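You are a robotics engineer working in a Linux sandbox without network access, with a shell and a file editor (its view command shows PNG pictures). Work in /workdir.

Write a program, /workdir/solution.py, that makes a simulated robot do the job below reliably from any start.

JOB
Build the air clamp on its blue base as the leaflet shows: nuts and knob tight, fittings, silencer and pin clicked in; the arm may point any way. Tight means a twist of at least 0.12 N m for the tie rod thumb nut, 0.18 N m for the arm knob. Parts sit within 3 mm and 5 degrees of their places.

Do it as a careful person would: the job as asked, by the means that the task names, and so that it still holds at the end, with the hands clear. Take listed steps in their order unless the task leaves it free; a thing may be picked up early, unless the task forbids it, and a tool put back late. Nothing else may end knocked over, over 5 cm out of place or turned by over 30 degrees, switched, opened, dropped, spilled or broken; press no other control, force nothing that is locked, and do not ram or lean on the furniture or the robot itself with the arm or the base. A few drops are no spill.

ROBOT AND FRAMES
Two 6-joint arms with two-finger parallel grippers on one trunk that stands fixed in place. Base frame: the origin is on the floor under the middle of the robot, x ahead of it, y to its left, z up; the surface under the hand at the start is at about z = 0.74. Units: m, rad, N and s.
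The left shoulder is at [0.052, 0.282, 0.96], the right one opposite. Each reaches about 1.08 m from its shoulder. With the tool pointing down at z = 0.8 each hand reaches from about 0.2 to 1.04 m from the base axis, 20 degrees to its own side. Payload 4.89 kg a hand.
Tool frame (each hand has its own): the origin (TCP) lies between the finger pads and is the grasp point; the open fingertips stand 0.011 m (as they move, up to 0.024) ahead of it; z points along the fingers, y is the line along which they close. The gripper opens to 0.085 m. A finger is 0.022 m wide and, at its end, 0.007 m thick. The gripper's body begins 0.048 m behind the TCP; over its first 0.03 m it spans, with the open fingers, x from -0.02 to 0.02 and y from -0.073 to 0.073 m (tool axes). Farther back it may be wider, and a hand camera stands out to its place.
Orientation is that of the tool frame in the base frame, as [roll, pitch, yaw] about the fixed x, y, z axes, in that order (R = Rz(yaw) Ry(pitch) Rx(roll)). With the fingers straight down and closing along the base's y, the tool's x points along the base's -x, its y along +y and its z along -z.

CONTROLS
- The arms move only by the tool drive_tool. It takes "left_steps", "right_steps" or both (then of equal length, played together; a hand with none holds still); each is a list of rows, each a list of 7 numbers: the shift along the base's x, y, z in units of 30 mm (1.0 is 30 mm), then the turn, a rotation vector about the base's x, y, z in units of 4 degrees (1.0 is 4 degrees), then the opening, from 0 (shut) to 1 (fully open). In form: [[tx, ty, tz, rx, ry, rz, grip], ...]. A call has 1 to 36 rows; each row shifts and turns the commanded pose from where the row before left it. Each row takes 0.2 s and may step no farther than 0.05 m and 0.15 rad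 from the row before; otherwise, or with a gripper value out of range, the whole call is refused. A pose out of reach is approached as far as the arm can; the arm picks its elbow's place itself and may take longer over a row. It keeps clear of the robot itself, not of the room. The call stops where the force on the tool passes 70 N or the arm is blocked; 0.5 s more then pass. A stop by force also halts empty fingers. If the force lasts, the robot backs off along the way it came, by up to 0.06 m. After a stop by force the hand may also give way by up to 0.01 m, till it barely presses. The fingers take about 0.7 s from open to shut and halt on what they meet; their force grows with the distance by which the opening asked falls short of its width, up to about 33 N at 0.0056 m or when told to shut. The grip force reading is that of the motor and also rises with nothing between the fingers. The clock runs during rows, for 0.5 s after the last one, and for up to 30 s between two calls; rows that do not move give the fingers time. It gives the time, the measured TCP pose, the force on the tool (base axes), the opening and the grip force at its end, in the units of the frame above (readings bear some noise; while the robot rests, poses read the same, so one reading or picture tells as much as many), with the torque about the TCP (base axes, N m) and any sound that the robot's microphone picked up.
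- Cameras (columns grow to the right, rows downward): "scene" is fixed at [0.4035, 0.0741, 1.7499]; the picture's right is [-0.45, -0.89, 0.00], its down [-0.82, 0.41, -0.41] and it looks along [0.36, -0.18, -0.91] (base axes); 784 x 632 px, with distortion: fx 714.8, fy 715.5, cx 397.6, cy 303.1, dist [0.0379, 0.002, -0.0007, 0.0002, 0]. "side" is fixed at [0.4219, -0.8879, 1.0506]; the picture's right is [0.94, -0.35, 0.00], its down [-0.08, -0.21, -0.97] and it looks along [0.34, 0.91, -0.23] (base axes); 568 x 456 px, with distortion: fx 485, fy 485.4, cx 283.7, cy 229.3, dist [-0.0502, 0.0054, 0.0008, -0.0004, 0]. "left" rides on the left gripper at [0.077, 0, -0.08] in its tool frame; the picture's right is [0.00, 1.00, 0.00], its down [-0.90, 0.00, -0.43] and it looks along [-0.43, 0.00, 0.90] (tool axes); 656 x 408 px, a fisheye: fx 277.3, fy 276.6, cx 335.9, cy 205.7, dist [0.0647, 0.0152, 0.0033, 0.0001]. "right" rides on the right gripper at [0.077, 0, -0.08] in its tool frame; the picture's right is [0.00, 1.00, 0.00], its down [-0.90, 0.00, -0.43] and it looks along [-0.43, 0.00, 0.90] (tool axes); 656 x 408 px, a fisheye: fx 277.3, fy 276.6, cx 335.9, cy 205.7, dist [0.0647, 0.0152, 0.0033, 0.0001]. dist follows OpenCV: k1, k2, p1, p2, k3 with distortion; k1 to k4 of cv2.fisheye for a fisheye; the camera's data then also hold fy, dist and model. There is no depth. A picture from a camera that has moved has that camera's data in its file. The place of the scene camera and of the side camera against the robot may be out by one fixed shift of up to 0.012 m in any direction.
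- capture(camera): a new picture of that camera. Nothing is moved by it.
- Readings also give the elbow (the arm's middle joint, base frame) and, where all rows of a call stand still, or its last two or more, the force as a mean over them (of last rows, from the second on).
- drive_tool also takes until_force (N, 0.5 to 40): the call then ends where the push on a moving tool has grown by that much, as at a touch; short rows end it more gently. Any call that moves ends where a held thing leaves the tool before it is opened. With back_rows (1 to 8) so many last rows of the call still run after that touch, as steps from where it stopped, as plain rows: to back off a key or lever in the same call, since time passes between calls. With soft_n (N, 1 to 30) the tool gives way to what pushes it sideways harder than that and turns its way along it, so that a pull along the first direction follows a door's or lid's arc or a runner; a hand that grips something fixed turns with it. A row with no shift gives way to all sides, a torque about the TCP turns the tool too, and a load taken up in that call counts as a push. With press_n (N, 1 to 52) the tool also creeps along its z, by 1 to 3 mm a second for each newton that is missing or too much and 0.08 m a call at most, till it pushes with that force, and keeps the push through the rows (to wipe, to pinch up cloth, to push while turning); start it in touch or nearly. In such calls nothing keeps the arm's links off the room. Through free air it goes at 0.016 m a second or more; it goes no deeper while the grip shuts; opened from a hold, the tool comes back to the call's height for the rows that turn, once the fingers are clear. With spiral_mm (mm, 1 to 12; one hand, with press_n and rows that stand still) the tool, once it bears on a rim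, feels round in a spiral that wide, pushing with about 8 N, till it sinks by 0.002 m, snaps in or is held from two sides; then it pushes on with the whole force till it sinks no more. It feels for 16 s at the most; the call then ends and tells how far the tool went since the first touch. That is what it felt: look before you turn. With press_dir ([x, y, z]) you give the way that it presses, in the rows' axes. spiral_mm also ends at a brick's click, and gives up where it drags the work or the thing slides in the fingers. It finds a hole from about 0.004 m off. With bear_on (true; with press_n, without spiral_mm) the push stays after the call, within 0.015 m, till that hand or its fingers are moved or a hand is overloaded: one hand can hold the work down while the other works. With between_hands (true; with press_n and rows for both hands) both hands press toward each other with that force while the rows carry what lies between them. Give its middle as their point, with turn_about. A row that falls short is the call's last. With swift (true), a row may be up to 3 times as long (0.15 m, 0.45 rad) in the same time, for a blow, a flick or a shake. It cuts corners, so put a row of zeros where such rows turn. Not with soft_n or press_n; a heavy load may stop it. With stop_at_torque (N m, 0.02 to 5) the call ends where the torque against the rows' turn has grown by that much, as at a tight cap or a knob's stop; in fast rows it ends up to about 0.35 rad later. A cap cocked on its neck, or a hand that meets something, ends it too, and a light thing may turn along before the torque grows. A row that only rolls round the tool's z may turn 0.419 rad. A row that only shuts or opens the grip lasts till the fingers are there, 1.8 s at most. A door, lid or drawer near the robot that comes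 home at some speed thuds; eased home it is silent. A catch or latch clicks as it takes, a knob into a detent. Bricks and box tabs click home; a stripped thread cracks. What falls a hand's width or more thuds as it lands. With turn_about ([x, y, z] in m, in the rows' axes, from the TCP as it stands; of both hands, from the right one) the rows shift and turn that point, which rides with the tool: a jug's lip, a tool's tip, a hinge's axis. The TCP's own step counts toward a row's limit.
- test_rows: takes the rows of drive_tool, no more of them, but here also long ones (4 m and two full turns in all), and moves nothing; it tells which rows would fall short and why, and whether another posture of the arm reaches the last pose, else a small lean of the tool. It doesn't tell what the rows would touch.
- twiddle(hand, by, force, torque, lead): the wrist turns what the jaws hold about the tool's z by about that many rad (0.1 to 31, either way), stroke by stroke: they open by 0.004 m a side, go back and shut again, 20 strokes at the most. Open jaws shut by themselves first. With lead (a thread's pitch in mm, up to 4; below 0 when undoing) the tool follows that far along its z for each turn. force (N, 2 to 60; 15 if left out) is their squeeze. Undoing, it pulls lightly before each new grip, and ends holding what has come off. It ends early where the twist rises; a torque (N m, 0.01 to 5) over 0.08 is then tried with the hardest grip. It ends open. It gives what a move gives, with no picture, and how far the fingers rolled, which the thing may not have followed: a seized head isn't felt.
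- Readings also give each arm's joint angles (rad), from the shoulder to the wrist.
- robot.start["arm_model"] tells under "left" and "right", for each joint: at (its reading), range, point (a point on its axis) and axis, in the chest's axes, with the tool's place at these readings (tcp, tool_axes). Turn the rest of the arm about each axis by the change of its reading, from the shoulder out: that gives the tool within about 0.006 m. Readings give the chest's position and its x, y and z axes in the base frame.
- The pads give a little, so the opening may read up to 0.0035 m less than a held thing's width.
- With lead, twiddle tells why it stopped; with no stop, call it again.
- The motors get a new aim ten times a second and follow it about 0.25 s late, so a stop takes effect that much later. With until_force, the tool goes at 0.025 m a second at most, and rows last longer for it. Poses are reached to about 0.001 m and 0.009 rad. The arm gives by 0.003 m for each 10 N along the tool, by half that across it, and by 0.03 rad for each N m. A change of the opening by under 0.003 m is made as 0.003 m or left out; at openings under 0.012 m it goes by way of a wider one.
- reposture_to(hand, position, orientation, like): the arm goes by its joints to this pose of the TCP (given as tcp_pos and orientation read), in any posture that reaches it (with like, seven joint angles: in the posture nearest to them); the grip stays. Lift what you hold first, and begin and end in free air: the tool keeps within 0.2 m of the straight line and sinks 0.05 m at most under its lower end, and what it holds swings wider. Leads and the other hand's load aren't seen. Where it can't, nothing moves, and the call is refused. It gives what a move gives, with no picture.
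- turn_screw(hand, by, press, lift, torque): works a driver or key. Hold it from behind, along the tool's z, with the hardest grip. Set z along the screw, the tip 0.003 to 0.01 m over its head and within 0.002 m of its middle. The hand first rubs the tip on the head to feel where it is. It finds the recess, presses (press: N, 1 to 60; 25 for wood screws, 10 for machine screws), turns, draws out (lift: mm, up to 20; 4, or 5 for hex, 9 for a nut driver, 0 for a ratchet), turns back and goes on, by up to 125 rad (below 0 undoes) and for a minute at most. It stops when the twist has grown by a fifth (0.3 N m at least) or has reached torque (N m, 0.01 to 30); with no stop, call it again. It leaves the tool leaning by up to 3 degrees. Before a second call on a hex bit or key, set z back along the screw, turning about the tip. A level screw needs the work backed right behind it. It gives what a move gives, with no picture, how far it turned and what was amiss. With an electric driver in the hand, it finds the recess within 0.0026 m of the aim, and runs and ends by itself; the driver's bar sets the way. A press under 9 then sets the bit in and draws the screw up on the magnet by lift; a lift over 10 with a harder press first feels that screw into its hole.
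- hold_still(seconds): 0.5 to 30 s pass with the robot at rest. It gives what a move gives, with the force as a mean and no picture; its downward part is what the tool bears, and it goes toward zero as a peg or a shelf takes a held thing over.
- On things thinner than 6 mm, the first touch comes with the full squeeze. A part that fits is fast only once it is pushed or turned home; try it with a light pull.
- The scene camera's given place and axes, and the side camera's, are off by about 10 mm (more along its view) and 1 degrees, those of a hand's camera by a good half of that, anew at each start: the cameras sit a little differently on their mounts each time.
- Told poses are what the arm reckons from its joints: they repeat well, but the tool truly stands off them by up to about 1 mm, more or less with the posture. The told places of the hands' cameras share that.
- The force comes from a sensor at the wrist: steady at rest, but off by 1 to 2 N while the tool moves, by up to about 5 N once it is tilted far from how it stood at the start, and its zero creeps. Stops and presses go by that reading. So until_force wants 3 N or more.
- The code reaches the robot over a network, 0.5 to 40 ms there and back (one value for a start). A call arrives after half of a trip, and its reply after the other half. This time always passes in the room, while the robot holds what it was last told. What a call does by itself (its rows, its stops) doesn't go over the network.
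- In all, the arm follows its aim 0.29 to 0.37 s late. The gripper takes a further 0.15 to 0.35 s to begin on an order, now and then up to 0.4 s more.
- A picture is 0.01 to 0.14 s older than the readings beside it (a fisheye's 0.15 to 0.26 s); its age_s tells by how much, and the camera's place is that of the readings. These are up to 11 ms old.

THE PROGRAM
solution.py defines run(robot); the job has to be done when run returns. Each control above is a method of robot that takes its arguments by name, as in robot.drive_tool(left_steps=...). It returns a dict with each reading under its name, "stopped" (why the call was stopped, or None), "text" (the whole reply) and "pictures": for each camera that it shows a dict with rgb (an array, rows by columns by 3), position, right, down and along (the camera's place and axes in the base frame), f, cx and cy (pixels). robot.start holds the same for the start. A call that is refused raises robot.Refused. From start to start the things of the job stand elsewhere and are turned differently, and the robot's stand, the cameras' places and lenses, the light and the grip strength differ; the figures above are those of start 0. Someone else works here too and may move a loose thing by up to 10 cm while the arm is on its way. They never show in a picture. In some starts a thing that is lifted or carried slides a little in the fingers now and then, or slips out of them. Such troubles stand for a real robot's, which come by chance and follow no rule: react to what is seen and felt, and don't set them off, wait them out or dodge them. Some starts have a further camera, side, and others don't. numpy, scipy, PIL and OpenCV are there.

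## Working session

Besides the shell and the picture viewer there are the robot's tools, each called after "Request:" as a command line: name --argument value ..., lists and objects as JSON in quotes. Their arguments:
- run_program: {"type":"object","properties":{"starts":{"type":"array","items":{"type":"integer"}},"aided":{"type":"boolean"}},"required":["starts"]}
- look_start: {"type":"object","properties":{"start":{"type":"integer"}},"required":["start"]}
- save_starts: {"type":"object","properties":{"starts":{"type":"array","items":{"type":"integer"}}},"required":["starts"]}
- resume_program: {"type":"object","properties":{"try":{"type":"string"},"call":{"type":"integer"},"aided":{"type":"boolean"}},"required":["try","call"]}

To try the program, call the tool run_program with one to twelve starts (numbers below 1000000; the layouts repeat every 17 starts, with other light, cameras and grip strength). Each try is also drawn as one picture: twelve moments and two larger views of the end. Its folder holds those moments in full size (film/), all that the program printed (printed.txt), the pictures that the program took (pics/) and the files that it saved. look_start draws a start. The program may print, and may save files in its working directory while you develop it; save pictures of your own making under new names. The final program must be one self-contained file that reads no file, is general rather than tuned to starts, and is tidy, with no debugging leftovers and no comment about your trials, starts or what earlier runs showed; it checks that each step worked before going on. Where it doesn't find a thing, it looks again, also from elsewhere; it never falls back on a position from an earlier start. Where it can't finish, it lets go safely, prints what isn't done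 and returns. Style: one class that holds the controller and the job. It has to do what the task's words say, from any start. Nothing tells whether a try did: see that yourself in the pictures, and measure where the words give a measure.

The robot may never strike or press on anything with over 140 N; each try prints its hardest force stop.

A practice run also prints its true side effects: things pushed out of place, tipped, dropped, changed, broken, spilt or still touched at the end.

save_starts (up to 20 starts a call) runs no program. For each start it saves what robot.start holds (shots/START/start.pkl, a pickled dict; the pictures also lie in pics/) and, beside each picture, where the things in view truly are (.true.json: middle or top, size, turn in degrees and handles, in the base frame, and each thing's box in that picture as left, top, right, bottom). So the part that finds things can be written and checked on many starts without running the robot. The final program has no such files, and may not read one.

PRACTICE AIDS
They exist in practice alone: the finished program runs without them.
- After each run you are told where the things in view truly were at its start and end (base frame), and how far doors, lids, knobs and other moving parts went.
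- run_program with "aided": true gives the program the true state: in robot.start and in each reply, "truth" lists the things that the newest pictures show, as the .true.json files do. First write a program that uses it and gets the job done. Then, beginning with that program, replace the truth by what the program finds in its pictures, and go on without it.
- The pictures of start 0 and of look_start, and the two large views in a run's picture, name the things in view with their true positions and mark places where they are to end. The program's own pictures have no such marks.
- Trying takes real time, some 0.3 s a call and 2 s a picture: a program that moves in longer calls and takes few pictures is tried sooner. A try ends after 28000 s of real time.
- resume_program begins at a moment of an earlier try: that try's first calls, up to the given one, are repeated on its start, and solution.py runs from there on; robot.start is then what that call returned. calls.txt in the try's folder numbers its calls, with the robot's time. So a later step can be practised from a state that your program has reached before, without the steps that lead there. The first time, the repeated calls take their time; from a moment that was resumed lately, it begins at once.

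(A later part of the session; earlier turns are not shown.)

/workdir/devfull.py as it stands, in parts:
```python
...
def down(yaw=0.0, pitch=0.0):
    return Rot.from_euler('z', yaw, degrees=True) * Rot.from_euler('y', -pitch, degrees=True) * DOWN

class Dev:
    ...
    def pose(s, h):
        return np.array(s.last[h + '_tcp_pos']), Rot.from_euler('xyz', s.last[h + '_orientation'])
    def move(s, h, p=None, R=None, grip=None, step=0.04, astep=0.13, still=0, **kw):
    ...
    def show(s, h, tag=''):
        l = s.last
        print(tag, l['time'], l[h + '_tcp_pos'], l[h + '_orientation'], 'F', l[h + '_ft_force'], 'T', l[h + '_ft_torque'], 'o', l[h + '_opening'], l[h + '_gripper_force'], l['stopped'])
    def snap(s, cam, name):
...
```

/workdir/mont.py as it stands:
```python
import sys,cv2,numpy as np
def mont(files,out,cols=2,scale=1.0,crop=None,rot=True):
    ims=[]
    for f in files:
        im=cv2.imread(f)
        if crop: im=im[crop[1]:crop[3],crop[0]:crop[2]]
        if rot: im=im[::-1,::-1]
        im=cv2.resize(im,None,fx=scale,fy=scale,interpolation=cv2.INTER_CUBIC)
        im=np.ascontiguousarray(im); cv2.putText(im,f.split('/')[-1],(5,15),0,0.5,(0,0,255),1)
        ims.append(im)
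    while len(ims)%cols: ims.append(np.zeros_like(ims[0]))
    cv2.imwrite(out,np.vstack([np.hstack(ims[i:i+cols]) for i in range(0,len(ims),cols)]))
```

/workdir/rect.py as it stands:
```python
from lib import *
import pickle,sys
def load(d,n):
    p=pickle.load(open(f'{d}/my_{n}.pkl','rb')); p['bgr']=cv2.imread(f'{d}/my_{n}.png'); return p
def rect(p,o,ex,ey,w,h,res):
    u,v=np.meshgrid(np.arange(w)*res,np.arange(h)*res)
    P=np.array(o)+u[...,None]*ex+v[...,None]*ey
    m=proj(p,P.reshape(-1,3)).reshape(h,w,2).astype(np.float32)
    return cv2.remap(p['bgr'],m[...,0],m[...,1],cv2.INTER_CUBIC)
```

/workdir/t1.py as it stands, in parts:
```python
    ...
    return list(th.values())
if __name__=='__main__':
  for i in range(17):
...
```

```bash
cd /workdir; cat > t4.py <<'EOF'
from rect import *
np.set_printoptions(precision=2,suppress=True,linewidth=200)
p0=load('runs/006_start0','s0')
def top(p,cam):
    q=dict(cam); q['bgr']=p['bgr']
    return cv2.cvtColor(rect(q,[0.79,-0.12,0.762],np.array([1,0,0.]),np.array([0,1,0.]),300,320,0.0004),cv2.COLOR_BGR2GRAY).astype(np.float32)
a=top(p0,p0)
for k in range(1,16):
    p=load('runs/006_start0',f's{k}')
    b=top(p,p0)
    W=np.eye(2,3,dtype=np.float32)
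    cv2.findTransformECC(a,b,W,cv2.MOTION_TRANSLATION,(3,100,1e-6),None,3)
    b=top(p,p); W2=np.eye(2,3,dtype=np.float32)
    cv2.findTransformECC(a,b,W2,cv2.MOTION_TRANSLATION,(3,100,1e-6),None,3)
    print(k,'image says',-W[:,2]*0.4,'told',(p['position']-p0['position'])*1000,'resid with told pose',W2[:,2]*0.4, p['along']*1000-p0['along']*1000)
EOF
python3 t4.py
```

```text
1 image says [0.4  0.71] told [0.1 0.9 0.2] resid with told pose [-0.34  0.04] [-0.4 -0.6 -0.2]
2 image says [0.57 0.93] told [0.2 0.9 0.1] resid with told pose [-0.4  -0.17] [-0.2 -0.5 -0.1]
3 image says [0.56 0.93] told [0.2 0.9 0.1] resid with told pose [-0.39 -0.15] [-0.2 -0.5 -0.1]
4 image says [0.6  0.91] told [0.2 0.9 0.1] resid with told pose [-0.42 -0.15] [-0.2 -0.5 -0.1]
5 image says [0.56 0.92] told [0.2 0.9 0.1] resid with told pose [-0.37 -0.16] [-0.2 -0.5 -0.1]
6 image says [0.54 0.9 ] told [0.2 0.9 0.1] resid with told pose [-0.37 -0.13] [-0.2 -0.5 -0.1]
7 image says [0.59 0.92] told [0.2 0.9 0.1] resid with told pose [-0.41 -0.14] [-0.2 -0.5 -0.1]
8 image says [0.83 2.04] told [ 0.8  1.9 -0.2] resid with told pose [-0.2  -0.28] [-0.3 -0.5 -0.2]
9 image says [0.9  2.05] told [ 0.8  1.9 -0.1] resid with told pose [-0.2  -0.28] [-0.2 -0.5 -0.1]
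10 image says [0.92 2.04] told [ 0.8  1.9 -0.1] resid with told pose [-0.21 -0.29] [-0.2 -0.5 -0.1]
11 image says [0.94 2.04] told [ 0.8  1.9 -0.1] resid with told pose [-0.23 -0.28] [-0.2 -0.5 -0.1]
12 image says [0.94 2.04] told [ 0.8  1.9 -0.1] resid with told pose [-0.23 -0.27] [-0.2 -0.5 -0.1]
13 image says [0.91 2.05] told [ 0.8  1.9 -0.1] resid with told pose [-0.21 -0.28] [-0.2 -0.5 -0.1]
14 image says [0.89 2.04] told [ 0.8  1.9 -0.2] resid with told pose [-0.24 -0.3 ] [-0.3 -0.5 -0.1]
15 image says [0.92 2.02] told [ 0.8  1.9 -0.2] resid with told pose [-0.24 -0.28] [-0.2 -0.5 -0.1]
```

```bash
cd /workdir; cat > efit.py <<'EOF'
import numpy as np, cv2, pickle
from scipy.spatial.transform import Rotation as Rot
from scipy.optimize import least_squares
from scipy.ndimage import gaussian_filter1d
np.set_printoptions(precision=2,suppress=True,linewidth=200)
def load(d,n):
    p=pickle.load(open(f'{d}/my_{n}.pkl','rb')); p['bgr']=cv2.imread(f'{d}/my_{n}.png'); p['im']=p['bgr'][...,::-1].astype(np.float32); p['name']=n
    p['R']=Rot.from_matrix(np.array([p['right'],p['down'],p['along']]).T).as_matrix(); p['o']=np.array(p['position'])
    return p
MOUNT=Rot.from_euler('xyz',[-25.5,0,90],degrees=True).as_matrix(); MPOS=np.array([0.077,0,-0.0795])
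def cam(p,c,mix=0.0):
    R,o=p['R'],p['o']
    if mix:
        Rt=Rot.from_euler('xyz',p['rpy']).as_matrix(); o2=np.array(p['tcp'])+Rt@MPOS; R2=Rt@MOUNT
        o=o+(o2-o)*mix; R=R@Rot.from_rotvec(Rot.from_matrix(R.T@R2).as_rotvec()*mix).as_matrix()
    return R@Rot.from_rotvec(c[3:6]).as_matrix(), o+R@c[:3]
def proj(p,Ro,P):
    q=(P-Ro[1])@Ro[0]; r=np.hypot(q[...,0],q[...,1])+1e-12; th=np.arctan2(r,q[...,2]); k=p['dist']; t2=th*th
    d=th*(1+t2*(k[0]+t2*(k[1]+t2*(k[2]+t2*k[3]))))/r
    return np.stack([p['cx']+p['f']*d*q[...,0],p['cy']+p['fy']*d*q[...,1]],-1)
def circle(c,r,n=24):
    a=(np.arange(n)+.5)*2*np.pi/n
    return np.c_[c[0]+r*np.cos(a),c[1]+r*np.sin(a),np.full(n,c[2]),-np.sin(a),np.cos(a),0*a]
def seg(a,b,n=10,m=0.08):
    a=np.array(a,float);b=np.array(b,float);t=np.linspace(m,1-m,n)[:,None]
    return np.c_[a+(b-a)*t,np.tile((b-a)/np.linalg.norm(b-a),(n,1))]
def rectangle(x0,x1,y0,y1,z,n=12):
    c=[(x0,y0,z),(x1,y0,z),(x1,y1,z),(x0,y1,z)]
    return np.vstack([seg(c[i],c[(i+1)%4],n) for i in range(4)])
def place(E,x,y,yaw,z=0):
    R=Rot.from_euler('z',yaw).as_matrix(); return np.c_[E[:,:3]@R.T+[x,y,z],E[:,3:]@R.T]
def search(p,Ro,E,rng,minc=6):
    u=proj(p,Ro,E[:,:3]); t=proj(p,Ro,E[:,:3]+E[:,3:]*1e-4)-u; t/=np.linalg.norm(t,axis=1,keepdims=True)+1e-12
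    n=np.c_[t[:,1],-t[:,0]]; s=np.arange(-rng-2,rng+2.01,0.25)
    prof=0
    for k in(-0.7,0,0.7):
        g=(u[:,None]+n[:,None]*s[None,:,None]+t[:,None]*k).astype(np.float32)
        prof=prof+cv2.remap(p['im'],g[...,0],g[...,1],cv2.INTER_CUBIC)/3
    d=np.linalg.norm(gaussian_filter1d(prof,2.0,axis=1,order=1)*4,axis=2)
    w=d*np.exp(-0.5*(s/(rng*1.0))**2); w[:,:8]=0; w[:,-8:]=0
    pk=np.zeros_like(d,bool); pk[:,1:-1]=(d[:,1:-1]>=d[:,:-2])&(d[:,1:-1]>d[:,2:])
    i=np.argmax(w*pk,1).clip(1,len(s)-2); r=np.arange(len(E)); a,b,c=d[r,i-1],d[r,i],d[r,i+1]
    off=s[i]+0.25*(0.5*(a-c)/np.minimum(a-2*b+c,-1e-6)).clip(-1,1)
    H,W=p['im'].shape[:2]
    ok=(b>minc)&((w*pk)[r,i]>0)&(u[:,0]>5)&(u[:,0]<W-5)&(u[:,1]>5)&(u[:,1]<H-5)
    if 'mask' in p: ok&=p['mask'][u[:,1].clip(0,H-1).astype(int),u[:,0].clip(0,W-1).astype(int)]
    return u+n*off[:,None],n,ok
def draw(p,Ro,E,scale=3,pts=None,box=None,pad=25):
    u=proj(p,Ro,E[:,:3]); im=cv2.resize(p['bgr'],None,fx=scale,fy=scale,interpolation=cv2.INTER_CUBIC)
    for q in (u+.5)*scale-.5: cv2.circle(im,(int(q[0]*16),int(q[1]*16)),16,(0,0,255),-1,cv2.LINE_AA,4)
    c=u.mean(0)*scale
    if box:
        x=int(np.clip(c[0]-box[0]/2,0,im.shape[1]-box[0])); y=int(np.clip(c[1]-box[1]/2,0,im.shape[0]-box[1])); im=im[y:y+box[1],x:x+box[0]]
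    return np.ascontiguousarray(im[::-1,::-1])
def ortho(p,Ro,c,z,size,res):
    g=(np.arange(int(size/res))-int(size/res)/2+.5)*res
    X,Y=np.meshgrid(c[0]-g,c[1]-g,indexing='ij'); u=proj(p,Ro,np.stack([X,Y,0*X+z],-1)).astype(np.float32)
    return cv2.remap(p['bgr'],u[...,0],u[...,1],cv2.INTER_CUBIC)
def grid(ims,cols):
    ims=list(ims)
    while len(ims)%cols: ims.append(np.zeros_like(ims[0]))
    return np.vstack([np.hstack(ims[i:i+cols]) for i in range(0,len(ims),cols)])
def fmask(p):
    m=np.ones((408,656),bool); m[245:,:275]=False; m[245:,385:]=False; m[380:]=False; p['mask']=m; return p
EOF
python3 -c "
from efit import *
ims=[]
for k in (0,6,9,16):
    p=load('runs/005_start0',f'cr{k}'); ims.append(ortho(p,cam(p,np.zeros(6)),[0.847,-0.057],0.762,0.14,0.00025))
cv2.imwrite('v/a.png',grid(ims,2))
"
```

```text
(no output)
```

View /workdir/v/a.png

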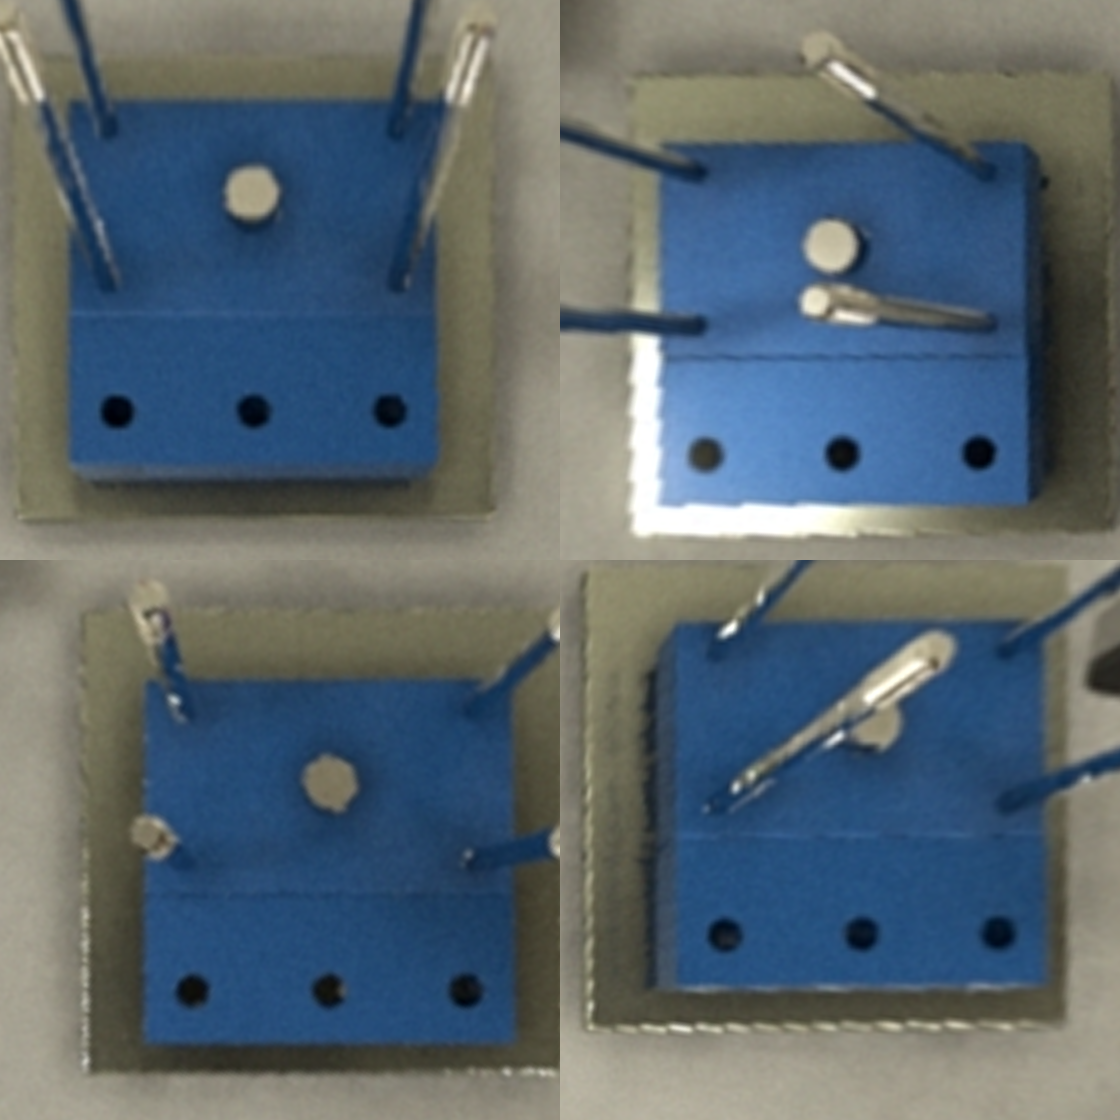

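```bash
cd /workdir; cat > t5.py <<'EOF'
from efit import *
import glob,os
V=[fmask(load('runs/005_start0',f'cr{k}')) for k in range(20) if os.path.exists(f'runs/005_start0/my_cr{k}.pkl')]
def holes(p):
    res=0.0005; o=ortho(p,cam(p,np.zeros(6)),[0.847,-0.057],0.762,0.16,res).astype(np.float32)[...,0]
    T=np.ones((40,170),np.float32)
    for x in (17,85,153): cv2.circle(T,(x,20),8,0,-1)
    s=cv2.matchTemplate(o,T,cv2.TM_CCOEFF_NORMED); i,j=np.unravel_index(s.argmax(),s.shape)
    c=np.array([0.847-(i+20-160+.5)*res,-0.057-(j+85-160+.5)*res,0.762])
    return proj(p,cam(p,np.zeros(6)),np.array([c+[0,d,0] for d in(-.034,0,.034)])),s.max()
H=[holes(p) for p in V]; print([round(h[1],2) for h in H])
def f(x):
    P=place(np.array([[-.05,d,0,1,0,0] for d in(-.034,0,.034)]),*x[6:10])[:,:3]
    return np.concatenate([(proj(p,cam(p,x[:6]),P)-h[0]).ravel() for p,h in zip(V,H)])
r=least_squares(f,np.r_[np.zeros(6),0.866,-0.057,0,0.762],loss='soft_l1',x_scale=1e-3); x=r.x; print(x*1000,np.std(r.fun))
def model(d):
    return np.vstack([rectangle(d[0],d[1],-d[2],d[2],0,16)]+[circle([-.05,k*d[3],0],d[4],12) for k in(-1,0,1)]+[circle([d[7],0,d[6]],d[5],16)])
for mix in (0,0.5,1):
  d=np.array([-.063,.027,.046,.034,.004,.0065,.008,0]); z=np.r_[x,d]
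  for rng in (4,3,2,2):
    E=place(model(z[10:]),*z[6:10]); M=[search(p,cam(p,z[:6],mix),E,rng) for p in V]
    def g(z):
        E=place(model(z[10:]),*z[6:10])
        return np.concatenate([(((proj(p,cam(p,z[:6],mix),E[:,:3])-m[0])*m[1]).sum(1))[m[2]] for p,m in zip(V,M)])
    r=least_squares(g,z,loss='cauchy',f_scale=0.4,x_scale=1e-3); z=r.x
  print(mix,'cam',z[:6]*1000,'pose',z[6:10]*1000,'dims',z[10:]*1000,'mad',np.median(abs(r.fun)))
  out=[]
  for p,m in zip(V,M):
    def h(w):
        E=place(model(z[10:]),*(z[6:10]+w))
        return (((proj(p,cam(p,z[:6],mix),E[:,:3])-m[0])*m[1]).sum(1))[m[2]]
    rr=least_squares(h,np.zeros(4),loss='cauchy',f_scale=0.3,x_scale=1e-3); out.append(np.r_[rr.x*1000,np.median(abs(rr.fun))])
  print(np.std(out,0),np.mean(out,0))
  if mix==0.5: print(np.array(out)); pickle.dump(z,open('cal_r0.pkl','wb'))
EOF
python3 t5.py
```

```text
[np.float32(0.93), np.float32(0.83), np.float32(0.92), np.float32(0.91), np.float32(0.88), np.float32(0.82), np.float32(0.91), np.float32(0.9), np.float32(0.91), np.float32(0.93), np.float32(0.83), np.float32(0.92), np.float32(0.93), np.float32(0.93), np.float32(0.93), np.float32(0.91), np.float32(0.93), np.float32(0.93), np.float32(0.92)]
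[ -8.92   0.27  -3.48  -2.97  -4.52   4.36 863.21 -60.31  -5.32 766.01] 0.21728862543923846
0 cam [-7.88  0.71 -3.6  -1.35 -8.57  1.15] pose [863.33 -60.     1.74 765.84] dims [-63.06  27.86  45.95  34.06   4.01   6.31   6.04   1.19] mad 0.19354839310435978
[0.16 0.21 1.54 0.48 0.03] [ 0.05  0.07 -0.36 -0.03  0.16]
0.5 cam [-7.55  0.82 -3.61 -1.15 -9.81  0.84] pose [863.09 -60.03   1.37 765.79] dims [-63.04  27.81  45.92  34.03   4.     6.31   6.02   1.17] mad 0.20284268667463948
[0.18 0.17 1.55 0.49 0.03] [ 0.05  0.07 -0.3   0.    0.15]
[[ 0.01 -0.14  0.59 -0.02  0.1 ]
 [ 0.01  0.23  1.03 -0.24  0.15]
 [ 0.26  0.19 -0.72 -0.3   0.13]
 [ 0.3   0.21 -1.22 -0.84  0.17]
 [-0.27  0.02 -2.6   0.89  0.15]
 [-0.    0.07 -0.93 -0.38  0.17]
 [ 0.13  0.22 -2.31 -0.45  0.15]
 [ 0.19 -0.1  -0.39  0.32  0.16]
 [-0.18 -0.1  -1.01  0.23  0.13]
 [ 0.05 -0.02 -1.29  0.76  0.15]
 [ 0.24  0.35 -1.17 -0.69  0.17]
 [ 0.41 -0.05 -0.62 -0.74  0.15]
 [-0.11 -0.15  0.24 -0.09  0.13]
 [ 0.25  0.02  1.31  0.31  0.16]
 [ 0.    0.32  4.    0.15  0.14]
 [-0.11  0.45  1.33  0.67  0.24]
 [ 0.1  -0.08 -2.6   0.56  0.17]
 [-0.23 -0.02  0.04 -0.05  0.11]
 [-0.05 -0.01  0.56 -0.03  0.17]]
1 cam [ -7.21   0.94  -3.61  -0.94 -11.02   0.47] pose [862.86 -60.05   1.02 765.74] dims [-63.01  27.76  45.89  34.     4.     6.31   6.01   1.14] mad 0.22543418960665515
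[0.24 0.17 1.62 0.54 0.03] [ 0.05  0.07 -0.23  0.05  0.15]
```

```bash
cd /workdir; cat > t6.py <<'EOF'
from efit import *
import glob,os
V=[fmask(load('runs/005_start0',f'cl{k}')) for k in range(20) if os.path.exists(f'runs/005_start0/my_cl{k}.pkl')]
def plate(d):
    return np.vstack([rectangle(-d[0],d[0],-d[1],d[1],0,12)]+[circle([a*d[2],b*d[3],0],d[4],12) for a in(-1,1) for b in (-1,1)]+[circle([0,0,0],d[5],24)])
def cen(p,c,z,r):
    res=0.0005; o=ortho(p,cam(p,np.zeros(6)),c,z,0.09,res).astype(np.float32).sum(2)
    T=np.ones((120,120),np.float32); cv2.circle(T,(60,60),int(r/res),0,-1); k=int(r/res)+10; T=T[60-k:60+k,60-k:60+k]
    s=cv2.matchTemplate(o,T,cv2.TM_CCOEFF_NORMED); i,j=np.unravel_index(s.argmax(),s.shape)
    return proj(p,cam(p,np.zeros(6)),np.array([c[0]-(i+k-90+.5)*res,c[1]-(j+k-90+.5)*res,z]))
C=np.array([[.853,.108,.758],[.825,.246,.757],[.903,.245,.757]])
H=[np.array([cen(p,c,c[2],r) for c,r in zip(C,(.01,.02,.02))]) for p in V]
r=least_squares(lambda x:np.concatenate([(proj(p,cam(p,x),C)-h).ravel() for p,h in zip(V,H)]),np.zeros(6),loss='cauchy',x_scale=1e-3); x=r.x; print(x*1000,np.median(abs(r.fun)))
z=np.r_[x,.853,.108,np.radians(-98),.758,.825,.246,np.radians(-92),.757,.903,.245,np.radians(-90),.757,.046,.027,.036,.019,.0037,.01,.046,.027,.036,.019,.004,.02]
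def allE(z): return np.vstack([place(plate(z[18:24]),*z[6:10]),place(plate(z[24:30]),*z[10:14]),place(plate(z[24:30]),*z[14:18])])
for rng in (4,3,2,2):
    M=[search(p,cam(p,z[:6],.5),allE(z),rng) for p in V]
    def g(z):
        E=allE(z)
        return np.concatenate([(((proj(p,cam(p,z[:6],.5),E[:,:3])-m[0])*m[1]).sum(1))[m[2]] for p,m in zip(V,M)])
    r=least_squares(g,z,loss='cauchy',f_scale=0.4,x_scale=1e-3); z=r.x
print('cam',z[:6]*1000,'\npose',z[6:18].reshape(3,4)*[1000,1000,57.3,1000],'\ndims',z[18:].reshape(2,6)*1000,'mad',np.median(abs(r.fun)))
pickle.dump(z,open('cal_l0.pkl','wb'))
cl=z[:6]; cr=pickle.load(open('cal_r0.pkl','rb'))[:6]
def one(name,c,model,z0,views,rngs=(5,3,2,2)):
    z=np.array(z0,float); W=[fmask(load('runs/003_start0',n)) for n in views]
    for rng in rngs:
        M=[search(p,cam(p,c,.5),model(z),rng) for p in W]
        r=least_squares(lambda z:np.concatenate([(((proj(p,cam(p,c,.5),model(z)[:,:3])-m[0])*m[1]).sum(1))[m[2]] for p,m in zip(W,M)]+[(z-z0)*30]),z,loss='cauchy',f_scale=0.4,x_scale=1e-3); z=r.x
    print(name,z*1000,np.median(abs(r.fun)))
    return [draw(p,cam(p,c,.5),model(z),3,box=(300,300)) for p in W]
ring=lambda z:np.vstack([circle(z[:3],z[3],32),circle(z[:3],z[4],24)])
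I=[]
I+=one('pring',cl,ring,[.706,.35,.748,.018,.0075],['pring','rod','rod_s2'])
I+=one('bring',cl,ring,[.736,.09,.748,.014,.0075],['bring','rod','rod_s2'])
I+=one('barrel',cl,lambda z:place(plate(z[4:]),*z[:4]),[.958,.075,np.radians(2),.79,.046,.027,.036,.019,.0037,.02],['barrel','rod_s2','gask_s'])
I+=one('bush',cr,ring,[.664,-.24,.764,.014,.0075],['bush','bush_s','rack'])
I+=one('nut',cr,ring,[.63,-.3,.762,.008,.003],['bush','bush_s','nut_s'])
I+=one('knob',cr,ring,[.804,-.464,.758,.0135,.004],['knob','knob_s'])
I+=one('wiper',cr,ring,[.987,-.031,.748,.012,.007],['pin_s','base','base_s2'])
I+=one('arm',cr,lambda z:place(np.vstack([rectangle(-z[4],z[4],-z[5],z[5],0),rectangle(z[6]-z[7],z[6]+z[7],-z[7],z[7],0,5),circle([z[8],0,0],z[9],16)]),*z[:4]),[.797,-.212,np.radians(-179),.754,.043,.011,-.03,.0052,.031,.004],['arm','rack_s','base'])
cv2.imwrite('v/a.png',grid(I,6))
EOF
python3 t6.py
```

```text
[ 3.73  1.61  9.95 -4.19  1.56  8.76] 0.6015521108313635
cam [ 3.26  2.    9.34 -0.39  4.03  2.95] 
pose [[852.49 108.4  -97.92 757.5 ]
 [824.33 247.03 -91.66 756.64]
 [902.73 245.52 -90.08 756.68]] 
dims [[45.9  27.06 36.05 19.03  3.22 10.21]
 [45.94 27.17 36.08 19.04  3.36 20.06]] mad 0.1871698109104345
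pring [705.06 350.51 747.92  17.93   7.52] 0.19383501911254167
bring [735.95  91.02 747.4   13.89   7.33] 0.16851403034796508
barrel [957.15  74.96  29.85 789.49  46.14  27.14  36.06  19.05   3.31  19.72] 0.14430865201956444
bush [ 663.68 -240.1   763.53   13.82    7.3 ] 0.3559832597866681
nut [ 630.52 -300.14  761.2     7.78    3.22] 0.30203132279618883
knob [ 804.16 -463.59  757.19   13.38    4.19] 0.38780675707561324
wiper [987.23 -30.62 747.52  11.75   7.37] 0.19006863653761702
arm [  797.1   -211.66 -3121.41   753.6     42.9     10.88   -29.94     4.58    32.03     4.35] 0.2426689423688515
```

View /workdir/v/a.png

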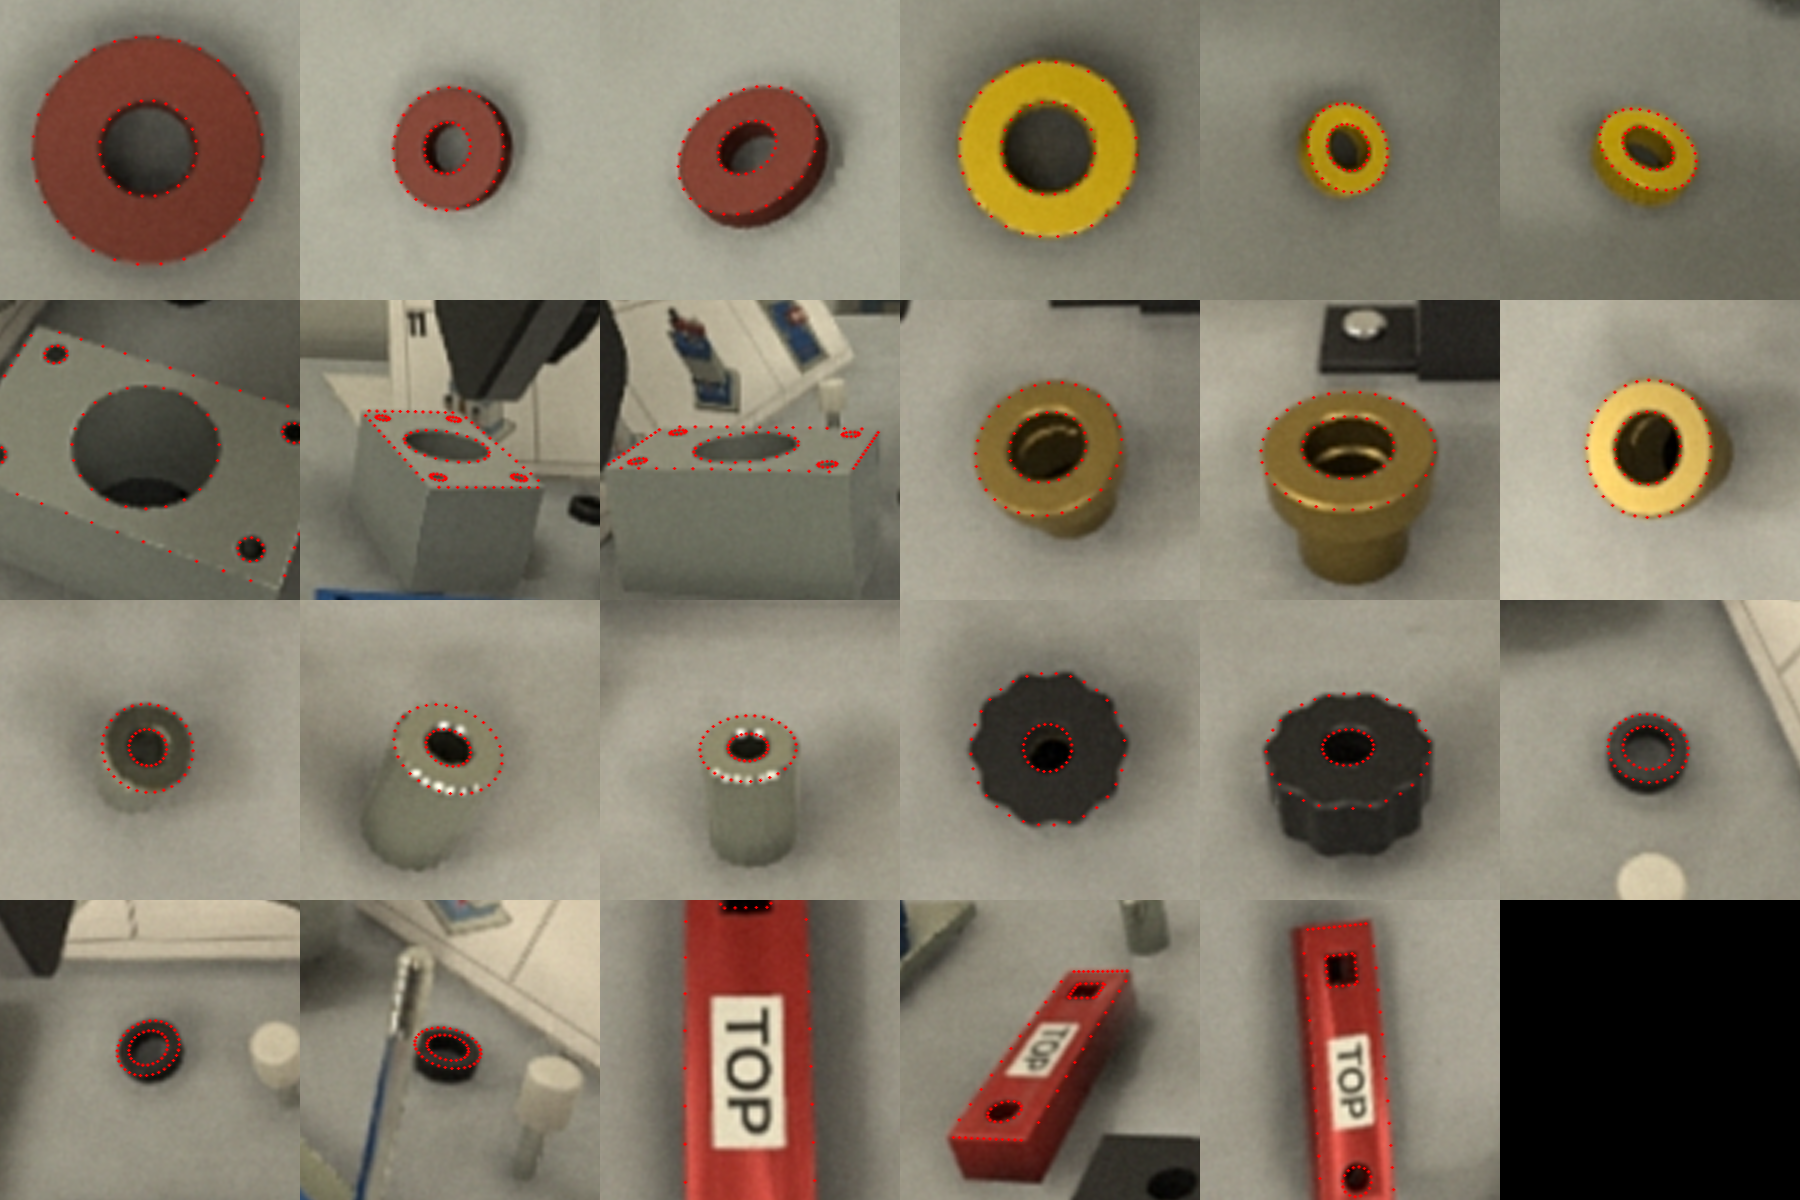

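```bash
cd /workdir; cat > t7.py <<'EOF'
from efit import *
from lib import tri
cl=pickle.load(open('cal_l0.pkl','rb'))[:6]; cr=pickle.load(open('cal_r0.pkl','rb'))[:6]
def side(name,c,xy,z0,z1,w=0.05,res=0.00015,d='runs/003_start0'):
    p=load(d,name); Ro=cam(p,c,.5); v=np.array(xy)-Ro[1][:2]; el=np.degrees(np.arctan2(Ro[1][2]-(z0+z1)/2,np.linalg.norm(v))); v/=np.linalg.norm(v); e=np.array([v[1],-v[0]])
    s=(np.arange(int(w/res))-int(w/res)/2)*res; z=z1-np.arange(int((z1-z0)/res))*res
    S,Z=np.meshgrid(s,z); u=proj(p,Ro,np.stack([xy[0]+e[0]*S,xy[1]+e[1]*S,Z],-1)).astype(np.float32)
    im=cv2.remap(p['bgr'],u[...,0],u[...,1],cv2.INTER_CUBIC)
    for zz in np.arange(np.ceil(z0*200)/200,z1,0.005):
        y=int((z1-zz)/res); cv2.line(im,(0,y),(25,y),(0,0,255)); cv2.line(im,(im.shape[1]//2-3,y),(im.shape[1]//2+3,y),(0,0,255))
        if round(zz*1000)%10==0: cv2.putText(im,str(round(zz*1000-740)),(27,y+4),0,0.4,(0,0,255))
    for x in np.arange(-.02,.021,.005): cv2.line(im,(int(im.shape[1]/2+x/res),0),(int(im.shape[1]/2+x/res),15),(0,0,255))
    cv2.putText(im,'%s %d'%(name,el),(60,30),0,0.5,(255,0,0))
    return im
if __name__=='__main__':
    a=[side('rod_s',cl,[.7065,.2265],.73,.875),side('base_s',cr,[.8631-.0178,-.060+.036],.73,.875),side('base_s2',cr,[.8631-.0178,-.060-.036],.73,.875)]
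    b=np.vstack([side('nut_s',cr,[.6637,-.2401],.73,.775),side('base_s2',cr,[.986,-.0755],.73,.83)]); b=cv2.resize(b,a[0].shape[1::-1])
    c=np.vstack([side('nut_s',cr,[.737,-.308],.76,.8325),side('nut_s',cr,[.737,-.382],.76,.8325)]); c=cv2.resize(c,a[0].shape[1::-1])
    cv2.imwrite('v/a.png',np.hstack(a+[b,c]))
    o=[]
    for n,z in (('rack',.77),('rack_s',.77),('rack',.792),('rack_s',.792)):
        p=load('runs/003_start0',n); o.append(ortho(p,cam(p,cr,.5),[.735,-.32],z,.22,.0003)[266:466])
    cv2.imwrite('v/b.png',grid(o,2))
EOF
python3 t7.py
```

```text
(no output)
```

View /workdir/v/a.png

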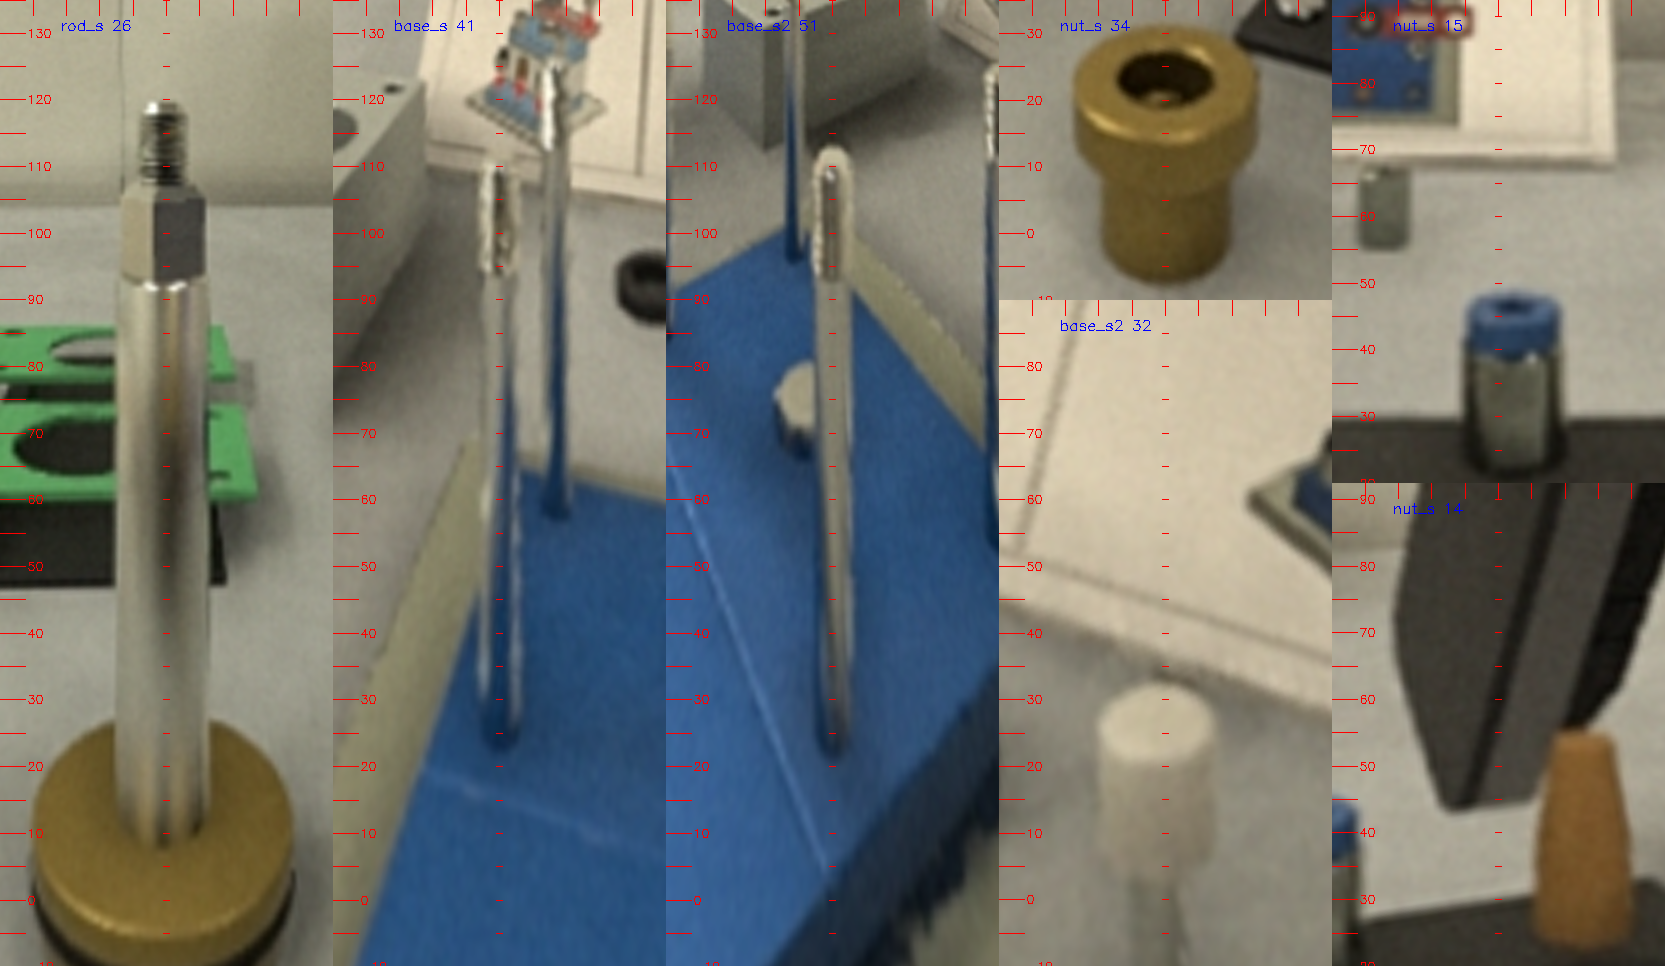

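View /workdir/v/b.png

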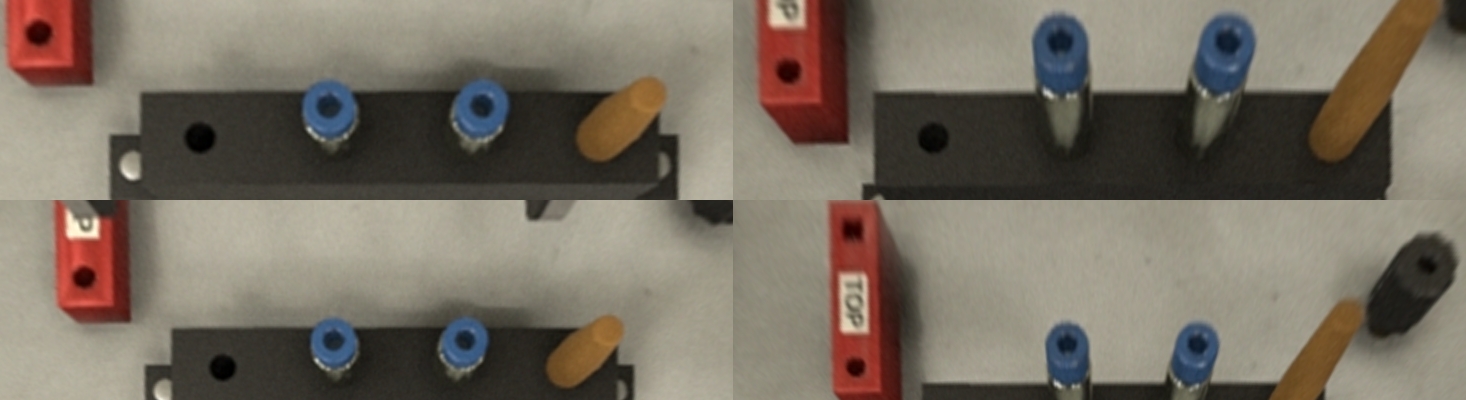

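```bash
cd /workdir; cat >> devfull.py <<'EOF'

def tip(w):
    return 0.024 - 0.05715 * (1 - np.sqrt(1 - (w / 2 / 0.05715 - 0.1) ** 2))
def fine(d, h, p, R, n=3, tol=0.0003):
    for i in range(n):
        e = d.pose(h)[0] - p
        if np.linalg.norm(e) < tol and (d.pose(h)[1] * R.inv()).magnitude() < 0.005: break
        d.move(h, p, R, still=1)
    print('   fine err', np.round((d.pose(h)[0] - p) * 1000, 2), np.round((d.pose(h)[1] * R.inv()).as_rotvec() * 1000, 1))
def go(d, h, p, R, grip=None, z=0.93):
    p0 = d.pose(h)[0]
    if p0[2] < z - 0.005: d.move(h, [p0[0], p0[1], z], step=0.02)
    d.move(h, [p[0], p[1], max(z, p[2])], R, grip=grip)
    d.move(h, p, R, step=0.02)
def tail(d):
    print('   TEXT', [l for l in d.last['text'].split('\n') if not l.startswith(('left_', 'right_', 'chest', 'time', 'left joints', 'right joints'))])
EOF
cat devfull.py > solution.py; cat >> solution.py <<'EOF'

def run(robot):
    d = Dev(robot); h = 'right'
    d.move('left', [0.6, 0.40, 1.0])
    for w in (0.085, 0.054, 0.028):
        go(d, h, [0.74, -0.12, 0.74 + tip(w) + 0.004], down(), grip=w / 0.085, z=0.80 if w < 0.08 else 0.93)
        d.move(h, d.pose(h)[0] - [0, 0, 0.008], step=0.001, until_force=4); d.show(h, f'touch {w} expect {0.74 + tip(w):.4f}'); tail(d)
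    go(d, h, [0.736, 0.0905, 0.775], down(), grip=0.5); d.snap(h, 'r0')
    fine(d, h, np.array([0.736, 0.0905, 0.7648]), down())
    for w in (0.030, 0.027, 0.024, 0.021, 0.0):
        d.move(h, grip=w / 0.085, still=2); d.show(h, f'grip {w}')
        if w in (0.027, 0.0): d.snap(h, f'r1_{int(w*1000)}')
    d.move(h, grip=0.4, still=2); d.move(h, grip=0.026 / 0.085, still=2); d.show(h, 'regrip')
    B = np.array([0.8643, -0.06, 0.7658])
    go(d, h, B + [0, 0, 0.0248 + 0.009], down(), z=0.89)
    fine(d, h, B + [0, 0, 0.0248 + 0.009], down()); d.snap(h, 'r2')
    d.move(h, B + [0, 0, 0.022], step=0.001, until_force=4); d.show(h, 'down'); tail(d); d.snap(h, 'r3')
    d.move(h, grip=0.42, still=2)
    d.move(h, B + [0, 0, 0.12]); d.snap(h, 'r4')
    d.move(h, [0.7, -0.35, 0.95])
    h = 'left'
    go(d, h, [0.8245, 0.2468, 0.79], down(-91.7), grip=0.8)
    p = np.array([0.8245, 0.2468, 0.7555 + tip(0.054) - 0.008])
    fine(d, h, p, down(-91.7)); d.snap(h, 'g0')
    for w in (0.056, 0.0525):
        d.move(h, grip=w / 0.085, still=2); d.show(h, f'grip {w}')
    d.snap(h, 'g1')
    go(d, h, [0.73, -0.0, 0.80], down(-91.7), z=0.89); d.snap(h, 'g2'); d.show(h)
    d.move(h, grip=0, still=2); d.show(h, 'full'); d.snap(h, 'g3')
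EOF
```

```text
(no output)
```

Request:
run_program --starts '[0]'

```text
start 0: the program ran to its end; ended at 77 s after 54 calls; force stops 0; side effects: ac gasket0 is still touched; picture: runs/007_start0/film.png
truly, at the start (base frame, m): cylinder gasket middle [0.825, 0.246, 0.755], turned -92.0 degrees; cylinder gasket middle [0.903, 0.245, 0.755], turned -90.0 degrees; buffer ring middle [0.736, 0.09, 0.744], turned -37.0 degrees; buffer ring middle [0.63, 0.153, 0.744], turned 147.0 degrees; cylinder barrel middle [0.958, 0.075, 0.765], turned 2.0 degrees; piston rod middle [0.707, 0.226, 0.8], turned -149.0 degrees; piston ring middle [0.706, 0.35, 0.744], turned -165.0 degrees; cylinder head middle [0.853, 0.108, 0.749], turned -98.0 degrees; rod bush middle [0.664, -0.24, 0.752], turned 20.0 degrees; rod wiper middle [0.987, -0.031, 0.744], turned -34.0 degrees; clamp arm middle [0.797, -0.212, 0.747], turned -179.0 degrees; tie rod thumb nut middle [0.931, -0.275, 0.751], turned 171.0 degrees; tie rod thumb nut middle [0.63, -0.3, 0.751], turned 36.0 degrees; tie rod thumb nut middle [0.886, -0.211, 0.751], turned 114.0 degrees; tie rod thumb nut middle [0.663, -0.033, 0.751], turned 170.0 degrees; arm knob middle [0.804, -0.464, 0.749], turned 21.0 degrees
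truly, at the end (base frame, m): cylinder gasket middle [0.73, -0.001, 0.787], turned -92.0 degrees; cylinder gasket middle [0.903, 0.245, 0.755], turned -90.0 degrees; buffer ring middle [0.864, -0.06, 0.77], turned -38.0 degrees; buffer ring middle [0.63, 0.153, 0.744], turned 147.0 degrees; cylinder barrel middle [0.958, 0.075, 0.765], turned 2.0 degrees; piston rod middle [0.707, 0.226, 0.8], turned -149.0 degrees; piston ring middle [0.706, 0.35, 0.744], turned -165.0 degrees; cylinder head middle [0.853, 0.108, 0.749], turned -98.0 degrees; rod bush middle [0.664, -0.24, 0.752], turned 20.0 degrees; rod wiper middle [0.987, -0.031, 0.744], turned -34.0 degrees; clamp arm middle [0.797, -0.212, 0.747], turned -179.0 degrees; tie rod thumb nut middle [0.931, -0.275, 0.751], turned 171.0 degrees; tie rod thumb nut middle [0.63, -0.3, 0.751], turned 36.0 degrees; tie rod thumb nut middle [0.886, -0.211, 0.751], turned 114.0 degrees; tie rod thumb nut middle [0.663, -0.033, 0.751], turned 170.0 degrees; arm knob middle [0.804, -0.464, 0.749], turned 21.0 degrees
he commanded pose now lies on the row's line, as far along as the tool got
touch 0.028 expect 0.7634 20.9 [0.7398, -0.12, 0.7636] [3.14, 0.001, -3.141] F [0.0, -0.1, 1.3] T [0.01, -0.03, 0.0] o 0.0285 0.1 stopped in row 7 (right hand): the force on the tool changed by as much as was asked; the commanded pose now lies on the row's line, as far along as the tool got
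   TEXT ["stopped in row 7 (right hand): the force on the tool changed by as much as was asked; the commanded pose now lies on the row's line, as far along as the tool got"]
   fine err [ 0.1 -0.5  0. ] [0.6 0.  0.6]
grip 0.03 32.8 [0.7361, 0.0902, 0.765] [3.14, -0.004, 3.142] F [0.0, -0.3, 0.1] T [0.05, 0.02, -0.01] o 0.0304 0.0 None
grip 0.027 34.1 [0.7361, 0.0902, 0.765] [3.14, -0.004, 3.142] F [0.1, -0.4, 0.0] T [0.06, 0.03, -0.01] o 0.0276 1.1 None
grip 0.024 35.9 [0.7361, 0.0903, 0.765] [3.14, -0.004, 3.142] F [0.1, -0.4, 0.1] T [0.06, 0.03, 0.0] o 0.0276 18.2 None
grip 0.021 37.6 [0.7361, 0.0903, 0.7651] [3.14, -0.004, 3.142] F [-0.4, -0.3, 0.0] T [0.05, -0.04, 0.0] o 0.0276 31.4 None
grip 0.0 38.9 [0.7362, 0.0903, 0.7651] [3.14, -0.004, 3.142] F [-0.4, -0.6, 0.1] T [0.09, -0.04, 0.0] o 0.0276 31.8 None
regrip 42.0 [0.7362, 0.0903, 0.7651] [3.14, -0.004, 3.142] F [0.0, -0.2, -0.2] T [0.03, 0.02, 0.0] o 0.0276 5.7 None
   fine err [-0.1  0.2 -0. ] [-0.6 -2.   0.6]
stopped stopped in row 12 (right hand): the force on the tool changed by as much as was asked; the commanded pose now lies on the row's line, as far along as the tool got
down 51.9 [0.8639, -0.06, 0.7907] [-3.141, 0.002, -3.141] F [0.4, 0.3, 1.0] T [-0.03, 0.06, 0.0] o 0.0276 5.6 stopped in row 12 (right hand): the force on the tool changed by as much as was asked; the commanded pose now lies on the row's line, as far along as the tool got
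   TEXT ["stopped in row 12 (right hand): the force on the tool changed by as much as was asked; the commanded pose now lies on the row's line, as far along as the tool got"]
   fine err [ 0.3  -0.5   0.71] [9.  0.3 1.9]
grip 0.056 68.3 [0.8248, 0.2462, 0.7682] [-3.141, -0.009, 1.543] F [-0.6, -0.6, -0.5] T [0.09, -0.08, -0.01] o 0.0564 0.1 None
grip 0.0525 69.6 [0.8248, 0.2462, 0.7681] [-3.141, -0.009, 1.543] F [-0.5, -0.8, -0.6] T [0.11, -0.06, -0.01] o 0.0539 3.8 None
 75.7 [0.7302, 0.0002, 0.8006] [3.14, 0.001, 1.545] F [0.0, -0.4, -0.3] T [0.05, 0.0, 0.0] o 0.0539 4.1 None
full 77.4 [0.7299, -0.0002, 0.8004] [3.138, 0.003, 1.545] F [0.2, -0.6, -0.1] T [0.08, 0.02, -0.01] o 0.0539 29.6 None
```

```bash
cd /workdir; grep ^touch runs/007_start0/printed.txt | cut -c1-130; python3 -c "
from mont import *
d='runs/007_start0/my_'
mont([d+n+'.png' for n in ['r0','r1_0','r2','r3','r4','g0','g2','g3']],'v/a.png',4,1.4,(186,60,486,408))
"
```

```text
touch 0.085 expect 0.7506 8.8 [0.7403, -0.1202, 0.7509] [3.142, 0.0, 3.141] F [0.0, 0.3, 1.3] T [-0.02, -0.01, 0.01] o 0.0853 0.0 
touch 0.054 expect 0.7599 15.2 [0.7401, -0.1199, 0.7602] [3.14, -0.007, -3.141] F [-0.1, -0.7, 0.7] T [0.05, -0.03, 0.02] o 0.0542
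touch 0.028 expect 0.7634 20.9 [0.7398, -0.12, 0.7636] [3.14, 0.001, -3.141] F [0.0, -0.1, 1.3] T [0.01, -0.03, 0.0] o 0.0285 0.1 
```

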